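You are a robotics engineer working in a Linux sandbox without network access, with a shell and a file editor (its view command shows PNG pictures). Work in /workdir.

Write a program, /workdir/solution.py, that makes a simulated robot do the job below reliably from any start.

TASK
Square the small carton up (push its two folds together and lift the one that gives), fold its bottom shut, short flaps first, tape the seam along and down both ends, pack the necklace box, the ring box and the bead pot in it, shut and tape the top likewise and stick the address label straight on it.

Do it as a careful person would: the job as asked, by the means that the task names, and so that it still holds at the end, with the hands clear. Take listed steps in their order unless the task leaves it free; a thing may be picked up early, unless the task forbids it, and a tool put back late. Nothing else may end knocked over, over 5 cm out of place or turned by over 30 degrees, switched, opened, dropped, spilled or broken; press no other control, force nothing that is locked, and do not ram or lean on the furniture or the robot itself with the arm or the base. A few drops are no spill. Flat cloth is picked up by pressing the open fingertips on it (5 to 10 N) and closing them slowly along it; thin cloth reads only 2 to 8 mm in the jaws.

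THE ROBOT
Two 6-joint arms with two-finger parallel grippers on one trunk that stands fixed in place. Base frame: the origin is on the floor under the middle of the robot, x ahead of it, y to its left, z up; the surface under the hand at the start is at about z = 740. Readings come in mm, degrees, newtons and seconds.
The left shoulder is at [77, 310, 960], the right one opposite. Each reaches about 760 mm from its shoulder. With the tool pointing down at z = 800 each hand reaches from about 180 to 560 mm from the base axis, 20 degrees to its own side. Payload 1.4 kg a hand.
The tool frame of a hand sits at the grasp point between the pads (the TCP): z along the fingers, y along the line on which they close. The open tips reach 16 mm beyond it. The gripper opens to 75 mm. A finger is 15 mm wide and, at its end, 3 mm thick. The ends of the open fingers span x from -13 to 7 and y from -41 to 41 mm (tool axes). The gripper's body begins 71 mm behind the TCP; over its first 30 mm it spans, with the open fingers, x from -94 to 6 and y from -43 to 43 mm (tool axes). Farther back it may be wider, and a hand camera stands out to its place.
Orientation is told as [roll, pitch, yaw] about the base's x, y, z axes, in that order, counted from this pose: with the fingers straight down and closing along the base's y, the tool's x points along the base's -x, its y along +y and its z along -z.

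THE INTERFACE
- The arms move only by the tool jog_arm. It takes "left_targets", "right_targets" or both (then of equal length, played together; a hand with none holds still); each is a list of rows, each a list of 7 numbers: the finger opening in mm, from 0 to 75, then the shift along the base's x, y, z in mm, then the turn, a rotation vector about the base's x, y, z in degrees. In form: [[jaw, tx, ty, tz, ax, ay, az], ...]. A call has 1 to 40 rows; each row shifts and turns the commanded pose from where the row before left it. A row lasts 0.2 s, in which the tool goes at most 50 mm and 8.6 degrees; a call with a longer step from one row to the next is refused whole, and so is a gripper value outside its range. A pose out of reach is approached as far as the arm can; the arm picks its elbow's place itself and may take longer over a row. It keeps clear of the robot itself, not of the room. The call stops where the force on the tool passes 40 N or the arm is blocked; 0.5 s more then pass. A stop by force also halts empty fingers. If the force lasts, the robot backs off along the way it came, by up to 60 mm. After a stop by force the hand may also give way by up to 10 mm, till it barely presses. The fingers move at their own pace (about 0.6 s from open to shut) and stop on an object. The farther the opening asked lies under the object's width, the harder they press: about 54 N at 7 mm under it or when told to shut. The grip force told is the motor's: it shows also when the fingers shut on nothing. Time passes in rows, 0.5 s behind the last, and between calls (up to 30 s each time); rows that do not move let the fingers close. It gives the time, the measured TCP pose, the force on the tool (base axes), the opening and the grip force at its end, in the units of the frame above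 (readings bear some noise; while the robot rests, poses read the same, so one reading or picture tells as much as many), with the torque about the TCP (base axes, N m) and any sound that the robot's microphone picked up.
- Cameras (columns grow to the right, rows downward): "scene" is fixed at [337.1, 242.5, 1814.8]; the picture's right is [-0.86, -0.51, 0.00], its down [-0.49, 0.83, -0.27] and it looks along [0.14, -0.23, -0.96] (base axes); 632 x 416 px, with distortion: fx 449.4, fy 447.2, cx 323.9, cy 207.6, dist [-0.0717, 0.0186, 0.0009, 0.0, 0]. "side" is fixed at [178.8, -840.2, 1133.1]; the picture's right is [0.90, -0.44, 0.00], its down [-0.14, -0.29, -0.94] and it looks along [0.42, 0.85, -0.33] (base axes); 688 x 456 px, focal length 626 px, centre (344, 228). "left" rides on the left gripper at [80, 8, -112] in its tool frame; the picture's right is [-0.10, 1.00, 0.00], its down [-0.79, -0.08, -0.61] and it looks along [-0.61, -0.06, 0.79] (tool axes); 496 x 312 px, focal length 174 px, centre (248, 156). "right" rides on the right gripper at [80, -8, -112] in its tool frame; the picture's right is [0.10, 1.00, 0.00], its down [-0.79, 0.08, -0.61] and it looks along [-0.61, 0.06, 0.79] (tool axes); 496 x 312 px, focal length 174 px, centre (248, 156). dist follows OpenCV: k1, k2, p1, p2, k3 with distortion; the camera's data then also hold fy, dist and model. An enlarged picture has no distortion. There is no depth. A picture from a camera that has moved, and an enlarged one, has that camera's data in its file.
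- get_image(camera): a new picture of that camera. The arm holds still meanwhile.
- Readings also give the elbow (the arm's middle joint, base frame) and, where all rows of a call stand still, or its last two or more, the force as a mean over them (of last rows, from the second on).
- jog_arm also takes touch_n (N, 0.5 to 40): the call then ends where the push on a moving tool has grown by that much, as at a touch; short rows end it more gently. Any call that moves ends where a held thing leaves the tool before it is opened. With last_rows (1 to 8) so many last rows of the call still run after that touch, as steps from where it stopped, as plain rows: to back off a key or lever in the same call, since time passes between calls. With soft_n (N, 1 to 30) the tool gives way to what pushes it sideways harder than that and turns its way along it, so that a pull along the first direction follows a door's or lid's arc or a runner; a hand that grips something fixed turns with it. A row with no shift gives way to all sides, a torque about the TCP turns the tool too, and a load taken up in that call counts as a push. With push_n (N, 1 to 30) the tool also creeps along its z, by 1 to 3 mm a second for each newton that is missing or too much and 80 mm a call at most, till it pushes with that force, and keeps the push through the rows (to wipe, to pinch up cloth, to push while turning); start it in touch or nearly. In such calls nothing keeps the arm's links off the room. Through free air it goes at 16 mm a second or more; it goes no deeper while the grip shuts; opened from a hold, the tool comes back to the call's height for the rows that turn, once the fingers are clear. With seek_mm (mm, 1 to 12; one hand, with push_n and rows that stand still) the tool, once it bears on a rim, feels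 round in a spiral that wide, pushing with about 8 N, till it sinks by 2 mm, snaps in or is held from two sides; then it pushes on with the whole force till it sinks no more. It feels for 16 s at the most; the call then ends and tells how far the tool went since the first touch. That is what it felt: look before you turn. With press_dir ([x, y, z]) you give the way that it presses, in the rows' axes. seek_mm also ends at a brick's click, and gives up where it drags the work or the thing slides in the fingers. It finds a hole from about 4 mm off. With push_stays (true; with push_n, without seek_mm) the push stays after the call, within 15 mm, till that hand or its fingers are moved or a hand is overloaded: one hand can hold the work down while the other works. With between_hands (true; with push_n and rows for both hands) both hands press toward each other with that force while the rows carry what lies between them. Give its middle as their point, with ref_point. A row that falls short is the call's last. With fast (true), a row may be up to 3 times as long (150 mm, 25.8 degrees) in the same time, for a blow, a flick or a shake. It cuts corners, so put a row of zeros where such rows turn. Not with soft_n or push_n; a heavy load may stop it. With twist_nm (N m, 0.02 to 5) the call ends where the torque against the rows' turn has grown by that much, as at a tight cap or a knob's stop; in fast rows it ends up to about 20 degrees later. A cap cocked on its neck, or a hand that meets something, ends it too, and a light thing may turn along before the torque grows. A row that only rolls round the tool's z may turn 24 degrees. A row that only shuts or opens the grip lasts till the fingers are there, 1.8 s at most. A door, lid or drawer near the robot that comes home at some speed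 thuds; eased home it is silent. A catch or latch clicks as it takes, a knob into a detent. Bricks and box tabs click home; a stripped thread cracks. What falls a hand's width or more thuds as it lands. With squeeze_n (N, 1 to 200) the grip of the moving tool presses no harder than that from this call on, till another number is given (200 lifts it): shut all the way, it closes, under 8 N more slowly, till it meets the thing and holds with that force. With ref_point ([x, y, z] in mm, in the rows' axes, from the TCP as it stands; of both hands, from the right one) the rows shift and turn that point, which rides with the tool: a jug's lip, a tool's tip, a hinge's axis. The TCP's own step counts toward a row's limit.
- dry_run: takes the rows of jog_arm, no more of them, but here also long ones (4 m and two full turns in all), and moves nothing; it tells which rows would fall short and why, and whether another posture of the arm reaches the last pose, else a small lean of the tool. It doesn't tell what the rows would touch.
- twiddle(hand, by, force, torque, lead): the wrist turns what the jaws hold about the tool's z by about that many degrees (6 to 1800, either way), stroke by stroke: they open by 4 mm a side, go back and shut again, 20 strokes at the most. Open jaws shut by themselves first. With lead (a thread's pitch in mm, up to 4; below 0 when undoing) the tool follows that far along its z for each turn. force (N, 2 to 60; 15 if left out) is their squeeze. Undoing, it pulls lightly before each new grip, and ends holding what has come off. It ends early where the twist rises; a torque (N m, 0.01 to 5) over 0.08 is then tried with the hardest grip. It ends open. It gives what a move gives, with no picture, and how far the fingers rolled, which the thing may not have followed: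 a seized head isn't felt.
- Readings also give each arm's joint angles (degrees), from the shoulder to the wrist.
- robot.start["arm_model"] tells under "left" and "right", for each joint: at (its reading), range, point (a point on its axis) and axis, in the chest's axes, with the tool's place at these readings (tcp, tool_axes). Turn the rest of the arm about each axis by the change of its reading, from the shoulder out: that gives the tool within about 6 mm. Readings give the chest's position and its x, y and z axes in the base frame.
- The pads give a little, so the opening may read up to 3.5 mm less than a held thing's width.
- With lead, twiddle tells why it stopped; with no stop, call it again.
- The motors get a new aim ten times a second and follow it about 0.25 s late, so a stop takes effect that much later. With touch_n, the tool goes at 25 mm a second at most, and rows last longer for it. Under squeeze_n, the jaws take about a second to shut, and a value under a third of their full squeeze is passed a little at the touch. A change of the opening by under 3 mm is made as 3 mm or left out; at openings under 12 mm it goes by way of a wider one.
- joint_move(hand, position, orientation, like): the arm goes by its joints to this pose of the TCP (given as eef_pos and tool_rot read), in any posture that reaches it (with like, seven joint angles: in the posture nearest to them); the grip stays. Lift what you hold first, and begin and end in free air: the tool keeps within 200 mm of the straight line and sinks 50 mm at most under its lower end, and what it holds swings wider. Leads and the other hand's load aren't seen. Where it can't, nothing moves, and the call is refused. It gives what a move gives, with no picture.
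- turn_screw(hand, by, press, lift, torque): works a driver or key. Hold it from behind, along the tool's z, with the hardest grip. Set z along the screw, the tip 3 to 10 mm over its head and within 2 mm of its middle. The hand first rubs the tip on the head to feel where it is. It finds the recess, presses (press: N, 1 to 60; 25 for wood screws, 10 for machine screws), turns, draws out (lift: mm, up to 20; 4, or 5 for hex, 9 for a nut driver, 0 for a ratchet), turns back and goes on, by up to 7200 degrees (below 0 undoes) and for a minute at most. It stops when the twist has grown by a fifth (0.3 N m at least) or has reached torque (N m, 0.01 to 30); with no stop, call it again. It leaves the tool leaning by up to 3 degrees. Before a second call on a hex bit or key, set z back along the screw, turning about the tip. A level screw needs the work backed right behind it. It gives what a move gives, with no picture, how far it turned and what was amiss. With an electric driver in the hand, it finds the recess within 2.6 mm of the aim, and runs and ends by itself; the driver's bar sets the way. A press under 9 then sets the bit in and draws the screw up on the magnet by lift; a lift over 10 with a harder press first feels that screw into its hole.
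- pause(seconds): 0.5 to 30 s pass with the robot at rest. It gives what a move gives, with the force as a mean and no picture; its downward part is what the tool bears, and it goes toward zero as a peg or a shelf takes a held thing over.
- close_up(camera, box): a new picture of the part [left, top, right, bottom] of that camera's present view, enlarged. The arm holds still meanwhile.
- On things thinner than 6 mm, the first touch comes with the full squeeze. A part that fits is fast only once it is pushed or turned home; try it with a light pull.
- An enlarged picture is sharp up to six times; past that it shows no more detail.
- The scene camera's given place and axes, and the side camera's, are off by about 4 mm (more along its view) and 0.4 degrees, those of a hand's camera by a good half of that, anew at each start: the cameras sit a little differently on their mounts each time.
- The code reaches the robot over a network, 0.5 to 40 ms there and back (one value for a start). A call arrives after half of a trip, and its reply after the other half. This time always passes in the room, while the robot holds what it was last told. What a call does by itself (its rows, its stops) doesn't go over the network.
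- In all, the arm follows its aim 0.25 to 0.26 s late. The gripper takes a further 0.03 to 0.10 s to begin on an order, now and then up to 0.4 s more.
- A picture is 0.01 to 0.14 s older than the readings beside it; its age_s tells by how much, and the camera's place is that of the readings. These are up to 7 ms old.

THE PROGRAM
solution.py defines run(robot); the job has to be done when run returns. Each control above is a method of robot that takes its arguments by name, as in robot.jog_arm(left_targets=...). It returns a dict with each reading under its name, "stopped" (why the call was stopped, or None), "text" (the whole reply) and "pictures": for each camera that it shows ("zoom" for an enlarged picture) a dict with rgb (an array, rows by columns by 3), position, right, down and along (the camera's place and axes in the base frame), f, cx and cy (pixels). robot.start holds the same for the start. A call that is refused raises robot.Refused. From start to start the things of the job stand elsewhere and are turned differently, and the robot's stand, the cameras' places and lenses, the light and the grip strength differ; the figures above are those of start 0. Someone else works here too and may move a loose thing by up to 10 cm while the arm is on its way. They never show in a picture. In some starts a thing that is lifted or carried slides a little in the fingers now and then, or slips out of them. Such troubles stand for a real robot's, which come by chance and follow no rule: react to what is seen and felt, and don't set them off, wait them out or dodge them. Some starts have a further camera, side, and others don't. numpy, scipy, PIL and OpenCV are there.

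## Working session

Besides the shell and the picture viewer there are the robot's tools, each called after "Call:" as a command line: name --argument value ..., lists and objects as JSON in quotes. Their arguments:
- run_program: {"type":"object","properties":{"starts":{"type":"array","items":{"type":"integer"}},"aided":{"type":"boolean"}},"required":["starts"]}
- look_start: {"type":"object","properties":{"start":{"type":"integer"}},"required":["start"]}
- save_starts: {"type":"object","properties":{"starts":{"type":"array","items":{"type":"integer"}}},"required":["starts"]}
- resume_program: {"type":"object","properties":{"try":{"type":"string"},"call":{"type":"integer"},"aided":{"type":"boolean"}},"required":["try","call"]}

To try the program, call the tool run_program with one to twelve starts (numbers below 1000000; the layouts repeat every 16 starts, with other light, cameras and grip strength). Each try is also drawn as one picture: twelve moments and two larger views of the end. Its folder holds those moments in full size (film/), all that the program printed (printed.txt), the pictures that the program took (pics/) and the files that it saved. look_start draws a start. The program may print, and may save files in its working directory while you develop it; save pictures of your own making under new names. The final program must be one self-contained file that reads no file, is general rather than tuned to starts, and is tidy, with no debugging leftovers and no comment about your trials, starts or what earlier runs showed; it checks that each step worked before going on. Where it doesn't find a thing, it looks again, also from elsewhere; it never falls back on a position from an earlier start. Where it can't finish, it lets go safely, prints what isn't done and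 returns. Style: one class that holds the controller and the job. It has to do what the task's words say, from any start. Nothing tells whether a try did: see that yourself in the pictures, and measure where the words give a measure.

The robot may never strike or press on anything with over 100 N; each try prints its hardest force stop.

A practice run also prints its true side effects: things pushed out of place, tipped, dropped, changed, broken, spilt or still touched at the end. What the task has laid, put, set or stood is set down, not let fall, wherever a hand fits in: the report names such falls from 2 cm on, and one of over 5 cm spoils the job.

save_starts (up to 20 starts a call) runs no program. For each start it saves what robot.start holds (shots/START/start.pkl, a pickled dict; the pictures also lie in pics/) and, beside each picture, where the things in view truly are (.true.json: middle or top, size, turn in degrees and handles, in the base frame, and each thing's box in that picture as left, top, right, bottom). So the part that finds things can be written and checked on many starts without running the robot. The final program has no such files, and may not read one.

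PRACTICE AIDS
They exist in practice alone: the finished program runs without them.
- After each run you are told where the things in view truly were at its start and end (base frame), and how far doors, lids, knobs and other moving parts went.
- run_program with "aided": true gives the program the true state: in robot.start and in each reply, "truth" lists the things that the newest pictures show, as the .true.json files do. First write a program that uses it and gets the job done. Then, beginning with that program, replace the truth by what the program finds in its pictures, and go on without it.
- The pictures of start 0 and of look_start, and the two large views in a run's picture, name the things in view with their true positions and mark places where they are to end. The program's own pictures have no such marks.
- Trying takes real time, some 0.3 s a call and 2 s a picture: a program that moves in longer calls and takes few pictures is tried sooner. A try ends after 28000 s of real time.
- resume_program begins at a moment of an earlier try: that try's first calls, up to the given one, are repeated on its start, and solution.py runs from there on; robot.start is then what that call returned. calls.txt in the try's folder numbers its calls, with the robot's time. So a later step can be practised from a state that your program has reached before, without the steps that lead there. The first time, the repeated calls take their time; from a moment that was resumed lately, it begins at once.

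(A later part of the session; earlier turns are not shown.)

```bash
cd /workdir; cat src/00_head.py src/06_things.py
```

```text
"""Squares a carton up, shuts and tapes its bottom, packs it, shuts and tapes its top and labels it.

Units are mm, degrees and newtons, in the robot's base frame as the scene camera sees it.
"""
import re
from collections import Counter, namedtuple
from functools import partial
from itertools import product

import cv2
import numpy as np
from scipy.optimize import least_squares
from scipy.spatial.transform import Rotation

X, Y, Z = np.eye(3)
NONE = np.zeros(3)
TABLE = 740.0
DOWN = np.diag([-1.0, 1.0, -1.0])           # tool axes with the fingers straight down
TIP = np.array([0.0, 0.0, 16.0])            # the fingertips in the tool's frame
TIPS = np.array(list(product((-8, 7), (-3, 3), (16,))), float)     # their corners, when they are shut
NIB = np.array([-8.0, -37.5, 16.0])         # the corner of an open finger that catches the flat carton's fold
LENS = np.array([80.0, 0.0, -112.0])        # a hand's camera in the tool's frame
SIDE = {"left": 1, "right": -1}
OTHER = {"left": "right", "right": "left"}

# The arms: link lengths, joint ranges and joint stiffness (N m / rad).
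UPPER, FORE, LINK = 264.0, np.hypot(245, 60), 74.0
BEND = np.degrees(np.arctan2(60, 245))
HAND = np.array([44.0, 0.0, 166.3])
RANGE = np.array([[-148, 173], [-88, 118], [2, 175], [-88, 88], [2, 178], [-118, 118]], float)
STIFF = np.array([80.0, 80.0, 80.0, 10.0, 10.0, 10.0])
LAG = 105.0         # how far a command may lie beyond the tool without the arm's being taken for blocked
# How far an arm may differ from its readings: six joint zeros, its base's place and its camera's place.
SKEW_SPREAD = np.array([0.7, 0.4, 0.5, 2.5, 1.5, 3.0, 15, 12, 4, 2.5, 2.5, 2.5])

# Where a hand is wanted: TCP, tool axes, opening, and the force and the torque about the TCP that it exerts.
Way = namedtuple("Way", "p R jaw force torque")
# A block: its middle, its axes and half of its size.
Block = namedtuple("Block", "p R half")
# A picture: the camera, three colour maps (logarithms, 0 on the table top) and where the robot hides nothing.
View = namedtuple("View", "p R f centre red yellow light free")

TRUNK = Block(np.zeros(3), np.eye(3), np.array([182.0, 600, 892]))          # what the robot keeps its hands out of
BULK = np.array([(0, 0, 16), *product((6, -94), (-43, 43), (-71, -101)), *product((-14, -74), (-30, 30), (-195,)),
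                 *product((80,), (-15, 15), (-112,))], float)               # the hand's outermost points


class Trouble(Exception):
    """A step has failed."""


# -------------------------------------------------------------------- geometry

def vec(*values):
    return np.array(values, float)


def norm(v):
    return np.linalg.norm(v, axis=-1)


def unit(v):
    return v / norm(v)


def sin(degrees):
    return np.sin(np.radians(degrees))


def cos(degrees):
    return np.cos(np.radians(degrees))


def heading(v):
    return np.degrees(np.arctan2(v[1], v[0]))


def level(degrees):
    """The level direction with this heading."""
    return vec(cos(degrees), sin(degrees), 0)


def nearest(angle, to, period=360):
    return to + (angle - to + period / 2) % period - period / 2


def turn(axis, degrees=1.0):
    """The matrix of a turn about an axis, or of a rotation vector in degrees."""
    return cv2.Rodrigues(np.radians(np.asarray(axis, float) * degrees))[0]


def turn_vector(R):
    return np.degrees(Rotation.from_matrix(R).as_rotvec())


def axes(z, x):
    """Tool axes with the fingers along z and the camera's side towards x."""
    z = unit(z)
    x = unit(x - z * (x @ z))
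    return np.column_stack([x, np.cross(z, x), z])


def grid(xs, ys, zs):
    return np.array(list(product(xs, ys, zs)), float)


def grown(points, by):
    return (points[:, None] + grid(*[(-by, by)] * 3)).reshape(-1, 3)


def corners(block, grow=0.0):
    return block.p + (grid(*[(-1, 1)] * 3) * (block.half + grow)) @ block.R.T


def around(points, yaw):
    """The upright block, turned by yaw, that holds some points."""
    R = turn(Z, yaw)
    low, high = (points @ R).min(axis=0), (points @ R).max(axis=0)
    return Block(R @ (low + high) / 2, R, (high - low) / 2)


def outside(points, block):
    """How far the nearest of some points lies outside a block (below 0: inside)."""
    beyond = np.abs((points - block.p) @ block.R) - block.half
    return (norm(np.maximum(beyond, 0)) + np.minimum(beyond.max(axis=1), 0)).min()


# -------------------------------------------------------------------- the arms

def joints_for(hand, p, R):
    """The joint angles for a tool pose."""
    side = SIDE[hand]
    wrist = p - R @ HAND - vec(60, 300 * side, 960)
    swing = heading(wrist)
    local = turn(Z, -swing) @ R
    pitch = np.degrees(np.arctan2(-local[2, 2], local[0, 2]))
    yaw = np.degrees(np.arcsin(np.clip(local[1, 2], -1, 1)))
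    rest = (turn(Y, pitch) @ turn(Z, yaw)).T @ local
    roll = np.degrees(np.arctan2(rest[2, 1], rest[1, 1]))
    out, up = np.hypot(*wrist[:2]) - 20 - LINK * cos(pitch), wrist[2] + LINK * sin(pitch)
    elbow = np.degrees(np.arccos(np.clip((out ** 2 + up ** 2 - UPPER ** 2 - FORE ** 2) / (2 * UPPER * FORE), -1, 1)))
    shoulder = np.degrees(np.arctan2(out, up) - np.arctan2(FORE * sin(elbow), UPPER + FORE * cos(elbow)))
    return vec(-side * swing, shoulder, elbow + BEND, pitch - (shoulder + elbow + BEND - 90), 90 + side * yaw, -side * roll)


def chain(hand, q):
    """Points on the six joints' axes, those axes, the TCP and the tool axes at some joint angles."""
    side = SIDE[hand]
    base, R1 = vec(60, 300 * side, 960), turn(Z, -side * q[0])
    shoulder = base + R1 @ vec(20, 0, 0)
    elbow = shoulder + R1 @ turn(Y, q[1]) @ vec(0, 0, UPPER)
    R3 = R1 @ turn(Y, q[1] + q[2] - 90)
    fourth = elbow + R3 @ vec(245, 0, 60)
    R4 = R3 @ turn(Y, q[3])
    wrist = fourth + R4 @ vec(LINK, 0, 0)
    R = R4 @ turn(Z, side * (q[4] - 90)) @ turn(X, -side * q[5]) @ turn(Y, 90)
    points = np.array([base, shoulder, elbow, fourth, wrist, wrist])
    hinges = np.array([-side * Z, R1[:, 1], R1[:, 1], R1[:, 1], side * R4[:, 2], -side * R[:, 2]])
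    return points, hinges, wrist + R @ HAND, R


def leeway(hand, q):
    """About how many degrees a posture keeps from the joints' ends, a stretched elbow and the robot's trunk."""
    points, _, p, R = chain(hand, q)
    trunk = min(outside(p + BULK @ R.T, TRUNK), outside(points[3:5], TRUNK) - 30)
    return min((q - RANGE[:, 0]).min(), (RANGE[:, 1] - q).min(), (q[2] - BEND - 12) / 2, trunk / 2.5)


def spine(hand, q):
    """Points along the middle of an arm, from the shoulder into the hand."""
    points, _, p, R = chain(hand, q)
    knots = [*points[1:5], p + R @ vec(0, 0, -86)]
    return np.vstack([np.linspace(a, b, count) for a, b, count in zip(knots, knots[1:], (8, 12, 4, 5))])


def hand_parts(jaw):
    """The fingers, the gripper's body, its motor and the camera as convex parts in the tool's frame."""
    sections = ((-8, 16, 3), (-25, -5, 7), (-60, -35, 15), (-100, -52, 24), (-94, -71, 24))
    fingers = [np.vstack([grid((7, x / 2, x), (s * jaw / 2, s * (jaw / 2 + thick)), (z,)) for x, z, thick in sections])
               for s in (1, -1)]
    return fingers + [grid(range(-94, 7, 20), (-43, -14, 14, 43), (-71, -101)), grid((-14, -74), (-30, 30), (-130, -166, -195)),
                      grid((10, 40, 68, 92), (-20, 20), (-100, -124))]


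def wrist_motor(hand, p, R):
    """Points of the motor that stands out from the wrist at a tool pose."""
    wrist = p - R @ HAND
    aside = level(heading(wrist - vec(60, 300 * SIDE[hand], 0)) + 90)
    out = unit(np.cross(R[:, 2], aside))
    return wrist + grid((50, 100), (-27, 27), (-27, 27)) @ np.array([out, aside, np.cross(out, aside)])


def touch(point, R, jaw=0.0, push=NONE, at=TIP):
    """The way that brings the tool's point `at` to a point and pushes there."""
    lever = R @ at
    return Way(point - lever, R, jaw, np.asarray(push, float), np.cross(lever, push) / 1000)


def grasp_axes(side, tilt=0.0, lean=0.0):
    """Tool axes for a grip from above with the camera on a side; a tilt takes the hand away from that side."""
    R = axes(-Z, side)
    return turn(R[:, 0], lean) @ turn(R[:, 1], tilt) @ R


def between(a, b, share):
    R = turn(turn_vector(b.R @ a.R.T), share) @ a.R
    return Way(a.p + (b.p - a.p) * share, R, b.jaw, a.force + (b.force - a.force) * share,
               a.torque + (b.torque - a.torque) * share)


# -------------------------------------------------------------------- the things
# A thing's pose begins with x, y and yaw; its shape is a list of convex parts.

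def placed(parts, x, y, yaw):
    return [part @ turn(Z, yaw).T + vec(x, y, TABLE) for part in parts]


def disc(x, y, radius, heights):
    return np.array([vec(x, y, z) + radius * level(a) for a in range(0, 360, 15) for z in heights])


def rigid(*parts):
    return lambda pose: placed(parts, *pose[:3])


def tipping(axis, *parts):
    """The shape of a thing that may have fallen over about an axis; its pose ends with the angle of that."""
    def shape(pose):
        tipped = [part @ turn(axis, pose[3]).T for part in parts]
        block = around(np.vstack(tipped), 0)
        return placed([part - block.p + Z * block.half for part in tipped], *pose[:3])

    return shape


def size_of(name, pose):
    return np.ptp(np.vstack(KINDS[name].shape((0, 0, 0, *pose[3:]))), axis=0)


def period_of(name, pose):
    return 180 if name in GOODS and pose[3] else KINDS[name].period


def panel(x0, z0, x1, z1, half):
    return np.vstack([grid((x,), (-half, half), (z - 1.7, z + 1.7)) for x, z in ((x0, z0), (x1, z1))])


def carton(pose):
    """The opened carton: the middle of its walls (x, y, yaw of the seam), its tilt about the seam, how far its walls
    are off square, and how far its flaps are folded in: the upper ones (left, right, near, far), all lower ones."""
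    x, y, yaw, tilt, skewed, *upper, lower = pose
    parts = []
    for out, (half, reach, hinge), angle in zip((-X, X, -Y, Y), ((72, 101.7, 47),) * 2 + ((102, 71.7, 50.5),) * 2, upper):
        along = np.cross(Z, out) * half
        for knots in ([(0, -hinge), (0, hinge)], *([(0, end * hinge), (70 * sin(a), end * (hinge + 70 * cos(a)))]
                                                   for end, a in ((1, angle), (-1, lower)))):
            parts.append(np.array([out * (reach - inward) + Z * z for inward, z in knots])[:, None]
                         + grid((-1, 1), (-1.7, 1.7), (-1.2, 1.2)) @ np.array([along, out, Z]))
    form = turn(X, -tilt) @ np.array([[1, -sin(skewed), 0], [0, cos(skewed), 0], [0, 0, 1]])
    parts = np.reshape(parts, (12, 16, 3)) @ form.T
    return placed(parts - Z * parts[..., 2].min(), x, y, yaw)


def carton_edges(view, pose):
    """The pixels at which a view shows the edges of the standing carton's walls and flaps."""
    sheets = []
    for (wall, upper, lower), angle in zip(np.reshape(carton(pose), (4, 3, 2, 2, 4, 3)).mean(axis=4), pose[5:9]):
        foot = wall[0] if pose[9] else lower[1]
        sheets += [((wall[1, 0], *foot, wall[1, 1]), False), ((upper[0, 0], *upper[1], upper[0, 1]), bool(angle > 25))]
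    canvas = np.zeros(view.light.shape, np.uint8)
    for points, closed in sorted(sheets, key=lambda sheet: np.mean(sheet[0], axis=0)[2]):
        outline = np.round((project(view, np.array(points)) - 0.5) * 16).astype(np.int32)
        cv2.fillConvexPoly(canvas, outline, 0, cv2.LINE_8, 4)
        cv2.polylines(canvas, [outline], closed, 1, 3, cv2.LINE_8, 4)
    return canvas > 0


def ramp(values, low, high):
    return np.clip((values - low) / (high - low), 0, 1)


def table_colour(view):
    return (np.hypot(view.red, view.yellow) < 0.075) & (np.abs(view.light) < 0.45)


def card_colour(view):
    return ramp(view.yellow, 0.11, 0.18) * ramp(view.red, 0.1, 0.16) * ramp(view.red, 1.0, 0.8)


def label_colour(view):
    white = ramp(view.light, 0.1, 0.22).astype(np.float32)
    return cv2.morphologyEx(white, cv2.MORPH_CLOSE, cv2.getStructuringElement(cv2.MORPH_ELLIPSE, (7, 7)))


def pot_colour(view):
    """The pot's lid is pale, and the beads in it are pink."""
    return np.maximum.reduce([ramp(view.red - view.yellow, 0.035, 0.065) * ramp(view.light, -0.8, -0.6),
                              ramp(view.light, 0.25, 0.35), ramp(view.red, 0.1, 0.16) * ramp(view.red - view.yellow, -0.02, 0.03)])


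# For each thing: its shape, how much a pixel looks like it, and after how many degrees it looks the same again.
# The flat carton's pose is the middle of the wall that lies on the table, heading for the fold that has to come up.
Kind = namedtuple("Kind", "shape colour period")
KINDS = {
    "tape gun": Kind(rigid(disc(38.5, 5.3, 37.7, (56,)), grid((-151, -22), (-33, -11), (17, 41))),
                     lambda view: ramp(view.red - np.maximum(view.yellow, 0), 0.2, 0.3), 360),
    "flat carton": Kind(rigid(panel(-97.5, 1.7, 99, 1.7, 121), panel(99, 1.7, 237, 6.5, 116.5), panel(-97, 5.5, 41, 10.5, 116.5),
                              panel(41, 11, 237.5, 11, 121), panel(-100, 3, 240, 9, 50)), card_colour, 180),
    "carton": Kind(carton, card_colour, 180),
    "feeder": Kind(rigid(grid((-60, 60), (-60, 60), (0, 73))),
                   lambda view: np.maximum(ramp(view.light, -0.45, -0.65), 0.8 * label_colour(view)), 90),
    "label": Kind(rigid(grid((-45, 45), (-30, 30), (75,))), label_colour, 180),
    "necklace box": Kind(tipping(X, grid((-70, 70), (-22, 22), (0, 26))),
                         lambda view: ramp(view.yellow - view.red, 0.1, 0.18) * ramp(view.yellow, 0.14, 0.22), 180),
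    "ring box": Kind(tipping(Y, grid((-25, 25), (-25, 25), (0, 36))),
                     lambda view: np.maximum(ramp(view.yellow, -0.06, -0.14) * ramp(view.light, -0.2, -0.4),
                                             ramp(view.light, -0.7, -0.9)), 90),
    "bead pot": Kind(tipping(Y, disc(0, 0, 24, (50, 55)), disc(0, 0, 22, (0, 36))), pot_colour, 15),
}
GUN_REST = disc(39, 5, 53, (5, 56)), grid((70, 156), (-66, 0), (0, 58))     # the gun's roll and head: its shape is what is red
TAPING_GRIP = 17, 1     # the hand's slant and its camera's side on the gun's handle
LABEL_ROOM = grid((-48, 48), (-33, 33), (45, 80))   # what the hands have to keep out of at the label on its feeder
LABEL_HEIGHT = TABLE + 75
FIXED = ("feeder", "label", "tape gun")
# How each of the goods goes into the carton: its place along and across the seam, the side of the hand's camera,
# the hand's tilt and lean, and how deep and how far off its middle it is gripped.
Stow = namedtuple("Stow", "along across side tilt lean depth offset")
GOODS = {"necklace box": Stow(-10, 30, -1, 3, 10, 12, 0), "ring box": Stow(39, -26, 1, 10, -5, 13, 14),
         "bead pot": Stow(-21, -26, -1, 10, -5, 14, 0)}
# The table, the part of it where the instructions stand, and the robot's stand.
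ROOM = [Block(vec(1000, 0, 0), np.eye(3), vec(780, 2000, TABLE)), Block(vec(1020, -200, TABLE), np.eye(3), vec(300, 450, 280)),
        Block(vec(0, 0, 460), np.eye(3), vec(110, 400, 480))]
# The upper flaps in the order of folding: where the carton's pose holds their angle, and from which angle on they count as folded.
FLAPS = {"right": (6, 46), "left": (5, 46), "far": (8, 26), "near": (7, 26)}
# Where the carton stands (x, y, the yaw of its seam) to have its bottom and its top folded, to be taped, and to be rolled over.
FOLDING = vec(465, -175, -54), vec(484, -192, -56)
TAPING = vec(442, -104, -37)
ROLLING = vec(432, -192, -54), vec(425, -212, -54), vec(430, -235, -54)
WORK = np.vstack([disc(*place[:2], share * radius, (TABLE + 8,))                  # the part of the table that all this takes
                  for place, radius in ((TAPING, 175), (FOLDING[1], 130), (ROLLING[1], 150)) for share in (0.3, 0.55, 0.8, 1)])
HANDOVER = np.vstack([disc(385, 45, radius, (TABLE + 8,)) for radius in (20, 50, 80, 105)])         # the part that both hands reach
```

```bash
cd /workdir; cat src/10_motion.py
```

```text
class Packer:
    def __init__(self, robot):
        self.robot = robot
        self.read = dict(robot.start)
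        self.scene = robot.start["pictures"]["scene"]
        self.skew = {hand: np.zeros(12) for hand in SIDE}
        self.held = {hand: np.zeros((0, 3)) for hand in SIDE}       # points of what a hand carries, in its frame
        self.poses, self.things = {}, {}                            # what stands on the table, and blocks around it
        self.taken = {}                                             # for a hand: what it carries, from where, and the way there
        self.gun_home = self.grip = self.pinch = None               # where the tape gun lay; how it and the label are held
        self.rolling = None                                         # the place for rolling the carton over
        self.former = None                                          # the carton's pose before the last step
        self.surveyed, self.seams, self.packed, self.labelled = False, 0, {}, False        # how far the job has got
        self.creased = set()                                        # the flaps that have been bent, each with its end's number
        self.top = None                                             # the table top's outline
        self.tints = {}                                             # the table top's colour in each camera
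        self.asked, self.way = {}, {}                               # the pose asked of each arm, and what it is meant to give
        self.adrift = set()                                         # the arms whose asked pose is only roughly known
        for hand in SIDE:
            self.take_over(hand, min(75.0, self.read[hand + "_width"]))

    # ---------------------------------------------------------------- moving

    def call(self, name, **arguments):
        reply = getattr(self.robot, name)(**arguments)
        self.read.update(reply)
        return reply

    def reading(self, hand):
        turned = Rotation.from_euler("xyz", self.read[hand + "_tool_rot"], degrees=True).as_matrix()
        return np.array(self.read[hand + "_eef_pos"], float), turned @ DOWN

    def place(self, hand, q):
        """Where the tool truly is when the motors read these angles."""
        p, R = chain(hand, q + self.skew[hand][:6])[2:]
        return p + self.skew[hand][6:9], R

    def joints(self, hand, way):
        """The motors' angles that truly bring the tool to a way."""
        return joints_for(hand, way.p - self.skew[hand][6:9], way.R) - self.skew[hand][:6]

    def pose(self, hand):
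        return self.place(hand, joints_for(hand, *self.reading(hand)))

    def tip(self, hand, at=TIP):
        p, R = self.pose(hand)
        return p + R @ at

    def width(self, hand):
        return self.read[hand + "_width"]

    def strayed(self, hand):
        """Whether something keeps the hand from its way."""
        return norm(self.pose(hand)[0] - self.way[hand].p) > 35

    def take_over(self, hand, jaw):
        """Go on from where the hand is, as the robot does after a stop."""
        self.asked[hand] = self.reading(hand)
        self.way[hand] = Way(*self.pose(hand), jaw, NONE, NONE)
        self.adrift.update(SIDE)

    def anchor(self, hand):
        """Rows only shift the asked pose, so name it outright once the hand is in free air again."""
        p, R = self.asked[hand]
        self.call("joint_move", hand=hand, position=p.tolist(), like=list(self.read[hand + "_joint angles"]),
                  orientation=Rotation.from_matrix(R @ DOWN).as_euler("xyz", degrees=True).tolist())
        self.adrift.remove(hand)

    def command(self, hand, way):
        """The pose to ask of the soft arm so that it comes to lie, and to push, as the way says."""
        q = self.joints(hand, way)
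        points, hinges, p, _ = chain(hand, q)
        give = np.degrees((np.cross(hinges, p - points) @ way.force / 1000 + hinges @ way.torque) / STIFF)
        q = q + give * LAG / max(norm(chain(hand, q + give)[2] - p), LAG)
        wanted = chain(hand, q)[2]
        low, high = np.maximum(RANGE[:, 0] + 1.5, vec(-180, -180, BEND + 6, -180, -180, -180)), RANGE[:, 1] - 1.5
        for _ in range(3):                  # at a joint's end the others make up for the place
            if (q >= low).all() and (q <= high).all():
                break
            q = np.clip(q, low, high)
            points, hinges, p, _ = chain(hand, q)
            slopes = np.radians(np.cross(hinges, p - points)).T * ((q > low) & (q < high))
            q = q + np.linalg.solve(slopes.T @ slopes + np.diag([1.0, 1, 1, 4, 4, 4]), slopes.T @ (wanted - p))
        return chain(hand, np.clip(q, low, high))[2:]

    def move(self, left=None, right=None, speed=200.0, spin=40.0, rest=0, **options):
        """Take the hands through their ways together, on straight lines."""
        plans = {hand: [ways] if isinstance(ways, Way) else list(ways)
                 for hand, ways in (("left", left), ("right", right)) if ways is not None}
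        stations = {hand: [(self.way[hand], self.asked[hand])] for hand in plans}
        for k in range(max(map(len, plans.values()))):
            legs = {hand: (stations[hand][-1][0], plans[hand][min(k, len(plans[hand]) - 1)]) for hand in plans}
            seconds = max(max(norm(b.p - a.p) / speed, norm(turn_vector(b.R @ a.R.T)) / spin,
                              norm(self.command(hand, b)[0] - self.command(hand, a)[0]) / speed)
                          for hand, (a, b) in legs.items())
            count = max(1, int(np.ceil(seconds / 0.2 - 1e-6)))
            for step in range(1, count + 1):
                self.add_station(stations, {hand: between(*legs[hand], step / count) for hand in plans})
        for line in stations.values():
            line += line[-1:] * rest
        for first in range(0, len(next(iter(stations.values()))) - 1, 40):
            self.play({hand: line[first:first + 41] for hand, line in stations.items()}, options)

    def go(self, hand, ways, **options):
        self.move(**{hand: ways}, **options)

    def add_station(self, stations, ways):
        """Append one step for each hand, cut into as many rows as the robot's limits ask for."""
        goals = {hand: self.command(hand, way) for hand, way in ways.items()}
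        starts = {hand: stations[hand][-1][1] for hand in ways}
        steps = {hand: (goals[hand][0] - starts[hand][0], turn_vector(goals[hand][1] @ starts[hand][1].T)) for hand in ways}
        count = int(max(max(norm(shift) / 49, norm(twist) / 8.5) for shift, twist in steps.values())) + 1
        for hand, (shift, twist) in steps.items():
            p, R = starts[hand]
            stations[hand] += [(ways[hand], (p + shift * k / count, turn(twist, k / count) @ R)) for k in range(1, count + 1)]

    def play(self, stations, options):
        rows = {hand + "_targets": [[float(way.jaw), *map(float, p - p0), *map(float, turn_vector(R @ R0.T))]
                                    for (_, (p0, R0)), (way, (p, R)) in zip(line, line[1:])]
                for hand, line in stations.items()}
        reply = self.call("jog_arm", **rows, **options)
        short = re.search(r"out of reach[^\n]*?row (\d+)", reply["text"])
        for hand, line in stations.items():
            self.way[hand], self.asked[hand] = line[min(int(short.group(1)), len(line) - 1) if short else -1]
            if reply["stopped"]:
                self.take_over(hand, self.way[hand].jaw)
        if reply["stopped"] or short:
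            raise Trouble(f"an arm was stopped ({reply['stopped'] or 'out of reach'})")

    def shifted(self, hand, by=NONE, **changes):
        """The hand's present way, shifted and without its push."""
        return self.way[hand]._replace(**{"p": self.way[hand].p + by, "force": NONE, "torque": NONE, **changes})

    def settle(self, hand, way, at=TIP, within=1.5):
        """Go to a way through free air, and make up for what the joints' friction leaves over."""
        aim = way
        for _ in range(3):
            self.go(hand, aim, speed=100, rest=1)
            miss = way.p + way.R @ at - self.tip(hand, at)
            if norm(miss) < within or norm(miss) > 15:
                break
            aim = aim._replace(p=aim.p + miss)
        return aim.p - way.p

    # ---------------------------------------------------------------- finding a path

    def hand_points(self, hand, p, R, jaw):
        return np.vstack([p + np.vstack([*hand_parts(jaw), self.held[hand]]) @ R.T, wrist_motor(hand, p, R)])

    def room(self, hand, q, jaw):
        """How far a posture keeps from each obstacle, less the distance that is wanted there."""
        other, way = OTHER[hand], self.way[OTHER[hand]]
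        p, R = self.place(hand, q)
        points, theirs = np.vstack([self.hand_points(hand, p, R, jaw), p + TIPS @ R.T]), self.hand_points(other, *way[:3])
        arm, their_arm = spine(hand, q), spine(other, self.joints(other, way))
        return vec(*[min(outside(points, block) - 22, outside(arm[14:], block) - 55)
                     for block in sum(self.things.values(), ROOM)],
                   norm(arm[:, None] - their_arm).min() - 165, norm(points[:, None] - theirs).min() - 40,
                   norm(points[:, None] - their_arm).min() - 70, norm(theirs[:, None] - arm).min() - 70,
                   norm(points[:, None] - arm[:14]).min() - 70, 3 * leeway(hand, q) - 9)

    def fits(self, hand, way):
        return self.room(hand, self.joints(hand, way), way.jaw).min() > 0

    def others(self, *names):
        return [other for other in self.things if other not in names]

    def gap(self, points, names):
        """How far some points keep from the named things."""
        return min([outside(points, block) for name in names for block in self.things.get(name, ())] + [100])

    def ease(self, hand, ways, names=()):
        """The least leeway of the arm, or the least gap between the hand and the named things, in some ways."""
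        return min(min(leeway(hand, self.joints(hand, way)), self.gap(self.hand_points(hand, *way[:3]), names)) for way in ways)

    def reaching(self, hand, points, R):
        """Tool axes that are tilted outwards just enough to reach all of some points with the fingertips."""
        across = np.cross(unit((points[0] - vec(60, 300 * SIDE[hand], 0)) * vec(1, 1, 0)), Z)
        tilted = [turn(across, tilt) @ R for tilt in range(0, 46, 3)]
        return max(tilted, key=lambda R: min(self.ease(hand, [touch(point, R) for point in points]), 7))

    def travel(self, hand, goal, upright=False, speed=240):
        """Go to a way around all obstacles, turning the joints evenly; upright keeps the hand's load level."""
        start = self.way[hand]
        ends = [self.joints(hand, way) for way in (start, goal)]
        if leeway(hand, ends[1]) < 0:
            raise Trouble(f"the {hand} arm can't reach its goal")
        jaw = max(start.jaw, goal.jaw) if not len(self.held[hand]) else self.width(hand)
        least = [np.minimum(self.room(hand, q, jaw), 0) - 3 for q in ends]

        def postures(knots, step):
            return [q for a, b in zip(knots, knots[1:]) for q in np.linspace(a, b, int(np.abs(b - a).max() / step) + 2)[1:]]

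        def clear(q, slack):
            R = self.place(hand, q)[1]
            if upright and (R @ start.R.T)[2, 2] < cos(35):
                return False
            wanted = np.minimum(*[np.minimum(low + 0.8 * np.abs(q - end).max(), 0) for low, end in zip(least, ends)])
            wanted[:-1] = np.minimum(wanted[:-1], -slack)
            return (self.room(hand, q, jaw) >= wanted).all()

        def raised(way, height, aside=NONE):
            inward = unit((vec(60, 300 * SIDE[hand], 0) - way.p) * vec(1, 1, 0))
            return self.joints(hand, way._replace(p=way.p + aside + Z * height + inward * 0.4 * max(height - 80, 0)))

        random = np.random.default_rng(0)
        routes = [[]] + [[raised(start, a), raised(goal, b)] for a, b in product((0, 50, 110, 160, 210), repeat=2)]
        routes += [[raised(start, a, 60 * level(bearing)), raised(goal, b, 60 * level(bearing) * (b > 100))]
                   for a, b, bearing in product((80, 160, 220), (0, 50, 160), range(0, 360, 60))]
        routes += [[(ends[0] + ends[1]) / 2 + random.normal(size=6) * vec(15, 25, 25, 30, 25, 10) * (1 + k / 400)] for k in range(600)]
        routes += [[end + random.normal(size=6) * vec(15, 20, 20, 25, 20, 10) for end in ends] for _ in range(900)]
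        routes = [[ends[0], *route, ends[1]] for route in routes]
        routes.sort(key=lambda knots: norm(np.diff(knots, axis=0) * vec(2, 2, 2, 1, 1, 0.5)).sum())
        for slack, knots in product((0, 9), routes):
            if all(clear(q, slack) for part in (knots[1:-1], postures(knots, 15), postures(knots, 3)) for q in part):
                path = [self.place(hand, q) for q in postures(knots, 8)]
                ways = [between(start, goal, (k + 1) / len(path))._replace(p=p, R=R) for k, (p, R) in enumerate(path)]
                self.go(hand, ways[:-1] + [goal], speed=speed, spin=42)
                if self.strayed(hand):
                    raise Trouble(f"the {hand} hand is caught on something")
                if hand in self.adrift:
                    self.anchor(hand)
                return
        raise Trouble(f"no free path for the {hand} arm")

    def approach(self, left, right):
        """Bring both hands to their ways, one after the other."""
        goals = {"left": left, "right": right}
        first = max(SIDE, key=lambda hand: self.room(hand, self.joints(hand, goals[hand]), goals[hand].jaw)[-6:-2].min())
        if self.room(first, self.joints(first, goals[first]), goals[first].jaw)[-6:-2].min() < -20:
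            self.park(OTHER[first])
        for hand in (first, OTHER[first]):
            self.travel(hand, goals[hand])
        self.confirm()

    def park(self, *hands):
        """Take hands out of the work's and the scene camera's way."""
        for hand in hands:
            side = SIDE[hand]
            way = touch(vec(230, 540 * side, 990), turn(Z, 50 * side) @ turn(Y, -20) @ DOWN, 0 if len(self.held[hand]) else 75)
            if norm(way.p - self.way[hand].p) > 10:
                self.travel(hand, way)
```

```bash
cd /workdir; cat src/05_sight.py src/20_look.py
```

```text
# -------------------------------------------------------------------- pictures

def project(view, points):
    local = (points - view.p) @ view.R
    return local[..., :2] / np.maximum(local[..., 2:], 5) * view.f + view.centre


def on_level(view, pixel, z=TABLE):
    """The point at a height that a pixel shows."""
    ray = view.R @ vec(*(pixel - view.centre) / view.f, 1)
    return view.p + ray * (z - view.p[2]) / ray[2]


def nudged(view, change):
    """The same picture, as taken by a camera that is shifted and turned."""
    return view._replace(p=view.p + change[:3], R=turn(change[3:]) @ view.R)


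def sample(view, image, points):
    """The values of an image at a sheet of points in the room."""
    where = (project(view, points) - 0.5).astype(np.float32)
    return cv2.remap(image.astype(np.float32), where[..., 0], where[..., 1], cv2.INTER_LINEAR)


def silhouette(view, parts, window=None, fine=1):
    """The share of each pixel that convex parts cover; the window is (left, top, columns, rows, pixel size)."""
    left, top, columns, rows, size = window or (0, 0, *view.light.shape[::-1], 1)
    canvas = np.zeros((rows * fine, columns * fine), np.uint8)
    for part in parts:
        points = np.clip((project(view, part) - (left, top)) * fine / size - 0.5, -8000, 8000)
        cv2.fillConvexPoly(canvas, cv2.convexHull(np.round(points * 16).astype(np.int32)), 255, cv2.LINE_8, 4)
    return cv2.resize(canvas, (columns, rows), interpolation=cv2.INTER_AREA).astype(np.float32) / 255


def search(sight, shape, guess, yaws, region):
    """The pose, within a region of the table, at which a shape covers a mask best."""
    view, mask, known = sight
    rows, columns = np.array(mask.shape) // 2
    evidence = cv2.resize((mask * known + 0.3 * ~known).astype(np.float32), (columns, rows), interpolation=cv2.INTER_AREA)
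    allowed = silhouette(view, region, (0, 0, columns, rows, 2)) > 0
    anchor = project(view, vec(*guess[:2], TABLE))
    best = (-np.inf, guess)
    for yaw in yaws:
        parts = shape([*guess[:2], yaw, *guess[3:]])
        radius = min(int(np.abs(project(view, np.vstack(parts)) - anchor).max() / 2) + 5, columns)
        cover = silhouette(view, parts, (*(anchor - 2 * radius - 1), 2 * radius + 1, 2 * radius + 1, 2))
        rim = cv2.dilate(cover, np.ones((7, 7))) - cover
        score = cv2.filter2D(evidence, -1, cover / (cover.sum() + 1) - 0.5 * rim / (rim.sum() + 1), borderType=cv2.BORDER_CONSTANT)
        _, top, _, pixel = cv2.minMaxLoc(np.where(allowed, score, -1))
        if top > best[0]:
            best = (top, [*on_level(view, 2 * vec(*pixel) + 1)[:2], yaw, *guess[3:]])
    return vec(*best[1])


def fit(sights, shape, guess, spread, blurs=(7, 4, 2, 1, 1), moved=lambda view, x: view):
    """Fit the silhouette of shape(x) to masks; a sight is a view, a mask and where that mask can be trusted.

    Those numbers of x that have no spread are kept. Gives x, its information matrix, and the share of the silhouette that is wrong
    or could not be seen."""
    guess, spread = np.array(guess, float), np.maximum(np.pad(spread, (0, len(guess) - len(spread))), 1e-6)
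    crops = []
    for view, mask, known in sights:
        points = project(view, np.vstack(shape(guess)))
        extent = np.ptp(points, axis=0).max()
        low = np.maximum(points.min(axis=0) - 0.25 * extent - 6, 0).astype(int)
        high = np.minimum(points.max(axis=0) + 0.25 * extent + 6, mask.shape[::-1]).astype(int)
        size = max(1, round((high - low).max() / 220))
        columns, rows = (high - low) // size
        if min(columns, rows) > 8:
            cut = np.s_[low[1]:low[1] + rows * size, low[0]:low[0] + columns * size]
            crops.append((view, (*low, columns, rows, size), *(
                cv2.resize(image[cut].astype(np.float32), (columns, rows), interpolation=cv2.INTER_AREA)
                for image in (mask * known, known))))
    if not crops:
        return guess, np.diag(spread ** -2), 1.0

    def misfit(x, blur):
        parts = shape(x)
        return np.concatenate([
            cv2.GaussianBlur(silhouette(moved(view, x), parts, window, 4) * known - mask, (0, 0), blur)
            [::blur, ::blur].ravel() for view, window, mask, known in crops]) * blur ** 1.5

    x, free = guess.copy(), spread > 1e-5
    for blur in blurs:
        for _ in range(3):
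            miss, steps = misfit(x, blur), spread * 0.02 * (blur + 1)
            slopes = np.column_stack([misfit(x + step, blur) - misfit(x - step, blur) if step.max() > 1e-5 else 0 * miss
                                      for step in np.diag(steps)]) / (2 * steps)
            information = slopes.T @ slopes + np.diag(spread ** -2)
            x -= free * np.linalg.solve(information, slopes.T @ miss + (x - guess) / spread ** 2)
    wrong = seen = whole = 0.0
    for view, window, mask, known in crops:
        cover = silhouette(moved(view, x), shape(x), window, 4)
        close = cv2.blur(cover, (max(window[2:4]) // 10,) * 2) > 0.01
        wrong += np.abs(cover * known - mask)[close].sum()
        seen, whole = seen + (cover * known).sum(), whole + cover.sum()
    return x, information, wrong / seen if seen > 0.3 * whole > 0 else 1.0


    # ---------------------------------------------------------------- looking

    def view(self, camera, picture):
        """Make a view of a picture: the camera's true place, colours against the table top's, the robot masked."""
        colour = np.log(cv2.GaussianBlur(picture["rgb"].astype(np.float32), (0, 0), 0.7) + 6)
        view = View(np.array(picture["position"]), np.column_stack([picture[key] for key in ("right", "down", "along")]),
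                    picture["f"], vec(picture["cx"], picture["cy"]),
                    colour[..., 0] - colour[..., 1], colour[..., 1] - colour[..., 2], colour[..., 1], None)
        if camera in SIDE:
            view = self.mounted(camera, view, self.reading(camera), self.skew[camera])
        parts = []
        for hand in SIDE:
            p, R = self.pose(hand)
            own = hand_parts(self.width(hand))[:3 if hand == camera else 5]
            parts += [p + grown(part, 5 if hand == camera else 10) @ R.T for part in own]
            if hand != camera:
                parts += [point + grid(*[(-50, 50)] * 3) for point in spine(hand, joints_for(hand, p, R))]
                parts += [grown(wrist_motor(hand, p, R), 12)]
        free = silhouette(view, [part for part in parts if ((part - view.p) @ view.R)[:, 2].min() > 5]) == 0
        top = silhouette(view, [grid((x, x + 50), (y, y + 50), (TABLE,)) for x in range(350, 700, 50) for y in range(-650, 400, 50)
                                if (vec(x, y, TABLE) - view.p) @ view.R[:, 2] > 80]) > 0
        top &= free & (np.abs(view.red) < 0.2) & (np.abs(view.yellow - 0.05) < 0.25) & (view.light > np.log(70))
        if top.mean() > 0.08 or camera not in self.tints:
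            self.tints[camera] = [np.median(channel[top if top.any() else free]) for channel in view[4:7]]
        return View(*view[:4], *(channel - tint for channel, tint in zip(view[4:7], self.tints[camera])), free)

    @staticmethod
    def mounted(hand, view, reading, skew):
        """A hand camera's view, moved from its reported place to its true one."""
        p, R = chain(hand, joints_for(hand, *reading) + skew[:6])[2:]
        change = R @ reading[1].T
        return view._replace(p=p + skew[6:9] + R @ skew[9:] + change @ (view.p - reading[0]), R=change @ view.R)

    def look(self, camera):
        return self.view(camera, self.call("get_image", camera=camera)["pictures"][camera])

    def overview(self, point=None, size=None):
        """An undistorted picture by the scene camera: of all that it sees, or of a stretch around a point."""
        whole = self.scene["rgb"].shape[1::-1]
        box = vec(0, 0, *whole)
        if point is not None:
            local = (point - self.scene["position"]) @ np.column_stack([self.scene[key] for key in ("right", "down", "along")])
            middle = local[:2] / local[2] * self.scene["f"] + (self.scene["cx"], self.scene["cy"])
            half = np.minimum(vec(whole[0] / whole[1], 1) * self.scene["f"] * size / 2 / local[2], box[2:] / 2)
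            middle = np.clip(middle, half, whole - half)
            box = np.concatenate([middle - half, middle + half])
        return self.view("scene", self.call("close_up", camera="scene", box=[int(v) for v in box])["pictures"]["zoom"])

    def viewpoints(self, hand, point, distances, heights=(50, 62, 74, 86)):
        """Ways from which the hand's camera sees a point above the fingers, with their joint angles."""
        found = []
        for distance, height, bearing, roll in product(distances, heights, range(0, 360, 20), range(0, 360, 30)):
            towards = level(bearing) * cos(height) - Z * sin(height)
            R = axes(towards, level(roll) + Z * 0.01) @ turn(Y, 10)
            way = touch(point - towards * distance, R, 75, at=LENS)
            q = self.joints(hand, way)
            if (q > RANGE[:, 0] + 10).all() and (q < RANGE[:, 1] - 10).all() and q[2] > BEND + 25:
                found.append((way, q))
        return found

    def look_at(self, hand, point, distance, wish=lambda way: 0.0, **options):
        """Take a picture of a point with a hand, from the nearest good place."""
        here = self.joints(hand, self.way[hand])
        choices = self.viewpoints(hand, point, (distance, distance * 1.2), **options)
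        for way, _ in sorted(choices, key=lambda choice: wish(choice[0]) + 0.3 * norm(choice[1] - here)):
            if self.fits(hand, way):
                self.travel(hand, way)
                return self.look(hand)
        raise Trouble(f"the {hand} hand finds no place to look from")

    def know(self, name, pose):
        """Keep a thing's pose and a block around it; None takes it off the table."""
        self.poses.pop(name, None)
        self.things.pop(name, None)
        if pose is not None:
            parts = placed([LABEL_ROOM], *pose) if name == "label" else KINDS[name].shape(pose)
            parts = parts[1:] + placed(GUN_REST, *pose) if name == "tape gun" else [np.vstack(parts)]
            self.poses[name], self.things[name] = vec(*pose), [around(part, pose[2]) for part in parts]

    def sight(self, view, name, but=()):
        """A view with the mask of a thing's colour, and where neither the robot nor another thing interferes."""
        others = [grown(part, 4)
                  for other, pose in self.poses.items() if other not in (name, *but) for part in KINDS[other].shape(pose)]
        if "tape gun" in self.poses and name != "tape gun":
            others += [grown(part, 4) for part in placed(GUN_REST, *self.poses["tape gun"])]
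        if name == "carton" and self.packed:
            others += placed([grid((-88, 88), (-58, 58), (0, 62))], *self.poses["carton"][:3])
        known = view.free & (silhouette(view, [part for part in others if ((part - view.p) @ view.R[:, 2]).min() > 5]) == 0)
        if name in ("bead pot", "ring box", "feeder", "carton"):
            known &= silhouette(view, self.patches(view, limit=1000 if name == "feeder" else 720)) > 0
        return view, KINDS[name].colour(view), known

    def patches(self, view, near=None, within=None, limit=1000):
        """Squares that cover the table top, or its part near a point, in front of a camera."""
        middles = grid(np.arange(200, limit, 20), np.arange(-900, 800, 20), (TABLE,))
        middles = middles[(middles - view.p) @ view.R[:, 2] > 40]
        if near is not None:
            middles = middles[norm(middles[:, :2] - near[:2]) < within]
        return [middle + grid((-10, 10), (-10, 10), (0,)) for middle in middles if self.inland(middle) > 10]

    def inland(self, point):
        """How far a point lies inside the table top's outline."""
        return cv2.pointPolygonTest(self.top, (float(point[0]), float(point[1])), True)

    def find_table(self, *views):
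        sheet = np.stack(np.meshgrid(np.arange(0, 1300, 4.0), np.arange(-1100, 1000, 4.0), TABLE), axis=-1)[:, :, 0]
        plain = np.any([(sample(view, table_colour(view) & view.free, sheet) > 0.5) & (norm(sheet - view.p) < 2 * (view.p[2] - TABLE))
                        for view in views], axis=0)
        plain = cv2.morphologyEx(plain.astype(np.uint8), cv2.MORPH_OPEN, np.ones((5, 5)))
        _, regions, stats, _ = cv2.connectedComponentsWithStats(plain)
        if len(stats) < 2:
            raise Trouble("the table isn't seen")
        self.top = cv2.convexHull(sheet[regions == 1 + stats[1:, cv2.CC_STAT_AREA].argmax()][:, :2].astype(np.float32))

    def locate(self, name, views, guess, within=0, spread=(12, 12, 6), turns=None, but=()):
        """A thing's pose in some views, looked for within a distance of a guess; and how badly it matches."""
        kind = KINDS[name]
        sights = [self.sight(view, name, but) for view in views]
        if within:
            turns = period_of(name, guess) / 2 if turns is None else turns
            region = self.patches(views[0], vec(*guess), within)
            guess = search(sights[0], kind.shape, guess, guess[2] + np.arange(-turns, turns + 1, 7.5), region)
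        pose, _, misfit = fit(sights, kind.shape, guess, spread)
        return pose, misfit

    def spot(self, name, view, guess, within):
        """Locate a thing in a view; one of the goods may stand or lie."""
        guesses = [(*guess[:3], tilt) for tilt in (0, 90)] if name in GOODS else [guess]
        found = []
        for each, reach in product(guesses, (0, within)):
            pose, misfit = self.locate(name, [view], each, reach, but=("flat carton",) * (name in GOODS))
            found.append((pose, misfit + 0.04 * (name in GOODS and each[3] > 0)))
            if misfit < 0.12:
                break
        return min(found, key=lambda each: each[1])

    def hunt(self, name, guess=(450, -100, 0), gone=False):
        """Find a thing anywhere on the table: with the scene camera, or else with the hands' cameras.

        If it has been seen to be gone from the guess, the scene camera isn't believed to see it there."""
        self.know(name, None)
        pose, misfit = self.spot(name, self.overview(), guess, 1500)
        misfit += gone and norm(pose[:2] - guess[:2]) < 20
        places = sorted(product((400, 580), range(-560, 400, 180)), key=lambda place: norm(place - vec(*guess[:2])))
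        while misfit > 0.4 and places:
            place = vec(*places.pop(0), TABLE)
            hand = "left" if place[1] > -100 else "right"
            self.park(OTHER[hand])
            pose, misfit = self.spot(name, self.look_at(hand, place, 300), [*place[:2], guess[2]], 200)
        if misfit > 0.4:
            raise Trouble(f"the {name} isn't found")
        self.know(name, pose)
        return pose

    def is_there(self, hand, name, within):
        """Measure a thing under a hand with its camera; tells whether it is about where it was thought to be."""
        before = self.poses[name]
        pose, misfit = self.spot(name, self.look(hand), before, 130); log('seen', name, pose, misfit)
        if misfit > (0.5 if norm((pose - before)[:2]) < 12 else 0.35):
            self.go(hand, self.shifted(hand, Z * 50))
            self.park(hand)
            self.hunt(name, before, gone=True)
            return False
        period = period_of(name, pose)
        pose[2] = nearest(pose[2], before[2], period) if period > 45 else before[2]
        self.know(name, pose)
        return norm(pose - before) < within

    def confirm(self, view=None):
        """Make sure that the carton still stands where it was measured, as far as the arms let it be seen."""
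        name = "carton" if "carton" in self.poses else "flat carton"
        middle = self.things[name][0].p
        view, card, known = self.sight(view or self.overview(middle, 620), "carton", but=("flat carton",))
        cover = silhouette(view, KINDS[name].shape(self.poses[name])) > 0
        pixel = norm(middle - view.p) / view.f
        close = cv2.blur(cover.astype(np.float32), (int(120 / pixel),) * 2) > 0.01
        loads = [grown(self.way[hand].p + load @ self.way[hand].R.T, 10) for hand, load in self.held.items() if len(load)]
        wrong = known & close & (silhouette(view, loads) == 0) & np.where(cover, table_colour(view), card > 0.5)
        wrong = cv2.morphologyEx(wrong.astype(np.uint8), cv2.MORPH_OPEN, np.ones((int(12 / pixel),) * 2)); log('confirm', round(wrong.sum() * pixel ** 2))
        if wrong.sum() * pixel ** 2 > 900:
            raise Trouble("the carton has been moved")

    def survey(self):
        """Find the table and all things on it, and learn where the hands truly are."""
        self.things["unknown"] = [Block(vec(520, 0, TABLE), np.eye(3), vec(280, 900, 75))]
        self.park(*sorted(SIDE, key=lambda hand: -SIDE[hand] * self.way[hand].p[1]))
        view = self.overview()
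        self.find_table(view)
        missing = []
        for name in ("tape gun", "flat carton", "feeder", *GOODS):
            pose, misfit = self.locate(name, [view], (500, -100, 0, *[0] * (name in GOODS)), 1500)
            if misfit < 0.4:
                self.know(name, pose)
            else:
                missing.append(name)
        if "flat carton" in missing:
            missing.remove("flat carton")
            self.hunt("flat carton")
        self.measure_flat()
        if not missing:
            del self.things["unknown"]
        for hand in SIDE:
            self.calibrate(hand)
        self.find_table(view, *map(self.look, SIDE))
        for name in missing:
            self.hunt(name)
        self.find_label()
        self.things.pop("unknown", None)
        sweep = grid(np.linspace(-106, 106, 9), np.linspace(-75, 150, 8), (50,))
        self.rolling = max(ROLLING, key=lambda place: min(self.gap(placed([sweep], *place)[0], FIXED), 45))
        self.surveyed = True

    def measure_flat(self):
        """Measure the flat carton; the slots between its upper flaps tell which end is which."""
        x, y, yaw = self.poses["flat carton"]
        view = self.overview(vec(x, y, TABLE) + 70 * level(yaw), 520)
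        pose, misfit = self.locate("flat carton", [view], (x, y, yaw), 130, turns=30)
        if misfit > 0.15:
            pose = self.hunt("flat carton", (x, y, yaw))
            view = self.overview(vec(*pose[:2], TABLE) + 70 * level(pose[2]), 520)
        ends = [pose, vec(*pose[:2] + 140 * level(pose[2])[:2], pose[2] + 180)]
        slots = grid(np.arange(33, 48), (-105, -90, -75, 75, 90, 105), (12,))
        dark = [sample(view, view.light, placed([slots], *end)[0].reshape(-1, 6, 3)).min(axis=0).mean() for end in ends]
        pose = self.locate("flat carton", [view], ends[int(np.argmin(dark))])[0]
        self.know("flat carton", (*pose[:2], nearest(pose[2], -80)))

    def calibrate(self, hand):
        """Learn how the arm differs from its readings, from pictures of the flat carton in many postures."""
        for _ in range(3):
            pose = self.poses["flat carton"]
            choices = self.viewpoints(hand, vec(*pose[:2], TABLE) + 70 * level(pose[2]), (290, 350, 410), (38, 50, 62, 74, 86))
            choices = [choice for choice in choices if self.fits(hand, choice[0])]
            chosen, shots = [], []
            for _ in range(min(7, len(choices))):
                chosen.append(max(choices, key=lambda choice: min(
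                    [norm((choice[1] - q) * vec(0.5, 1, 1, 1, 1.5, 0.6)) for _, q in chosen] or [-abs(choice[1][5])])))
            for way, _ in sorted(chosen, key=lambda choice: choice[1][5]):
                self.travel(hand, way)
                shots.append((self.look(hand), self.reading(hand)))
            self.park(hand)
            self.measure_flat()
            skew, agreeing = self.skew_from(hand, shots)
            if agreeing >= 4 and norm(self.poses["flat carton"] - pose) < 3:
                self.skew[hand] = skew
                self.way[hand] = Way(*self.place(hand, joints_for(hand, *self.asked[hand])), 75, NONE, NONE)
                return
        raise Trouble(f"the {hand} arm can't be calibrated")

    def skew_from(self, hand, shots):
        """The skew that explains pictures of the flat carton, and how many of them agree with it."""
        parts = KINDS["flat carton"].shape(self.poses["flat carton"])

        def misses(skew):
            out = [skew / SKEW_SPREAD]
            for (view, reading), seen, weight in matches:
                true = self.mounted(hand, view, reading, skew)
                out.append(0.3 * weight @ np.concatenate([true.p - seen.p, turn_vector(true.R @ seen.R.T)]))
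            return np.concatenate(out)

        skew = np.zeros(12)
        for blurs, spread, limit in (((10, 7, 4, 2), 1.0, 0.1), ((7, 4, 2), 0.6, 0.06), ((4, 2, 1, 1), 0.6, 0.03)):
            matches = []
            for shot in shots:
                view = self.mounted(hand, *shot, skew)
                change, information, misfit = fit([self.sight(view, "flat carton")], lambda _: parts, np.zeros(6),
                                                  vec(12, 12, 12, 3, 3, 3) * spread, blurs, nudged)
                if misfit < limit:
                    matches.append((shot, nudged(view, change), np.linalg.cholesky(information).T))
            skew = least_squares(misses, skew, loss="cauchy", f_scale=1.5).x
        return skew, int((norm(misses(skew)[12:].reshape(-1, 6)) < 4).sum())
```

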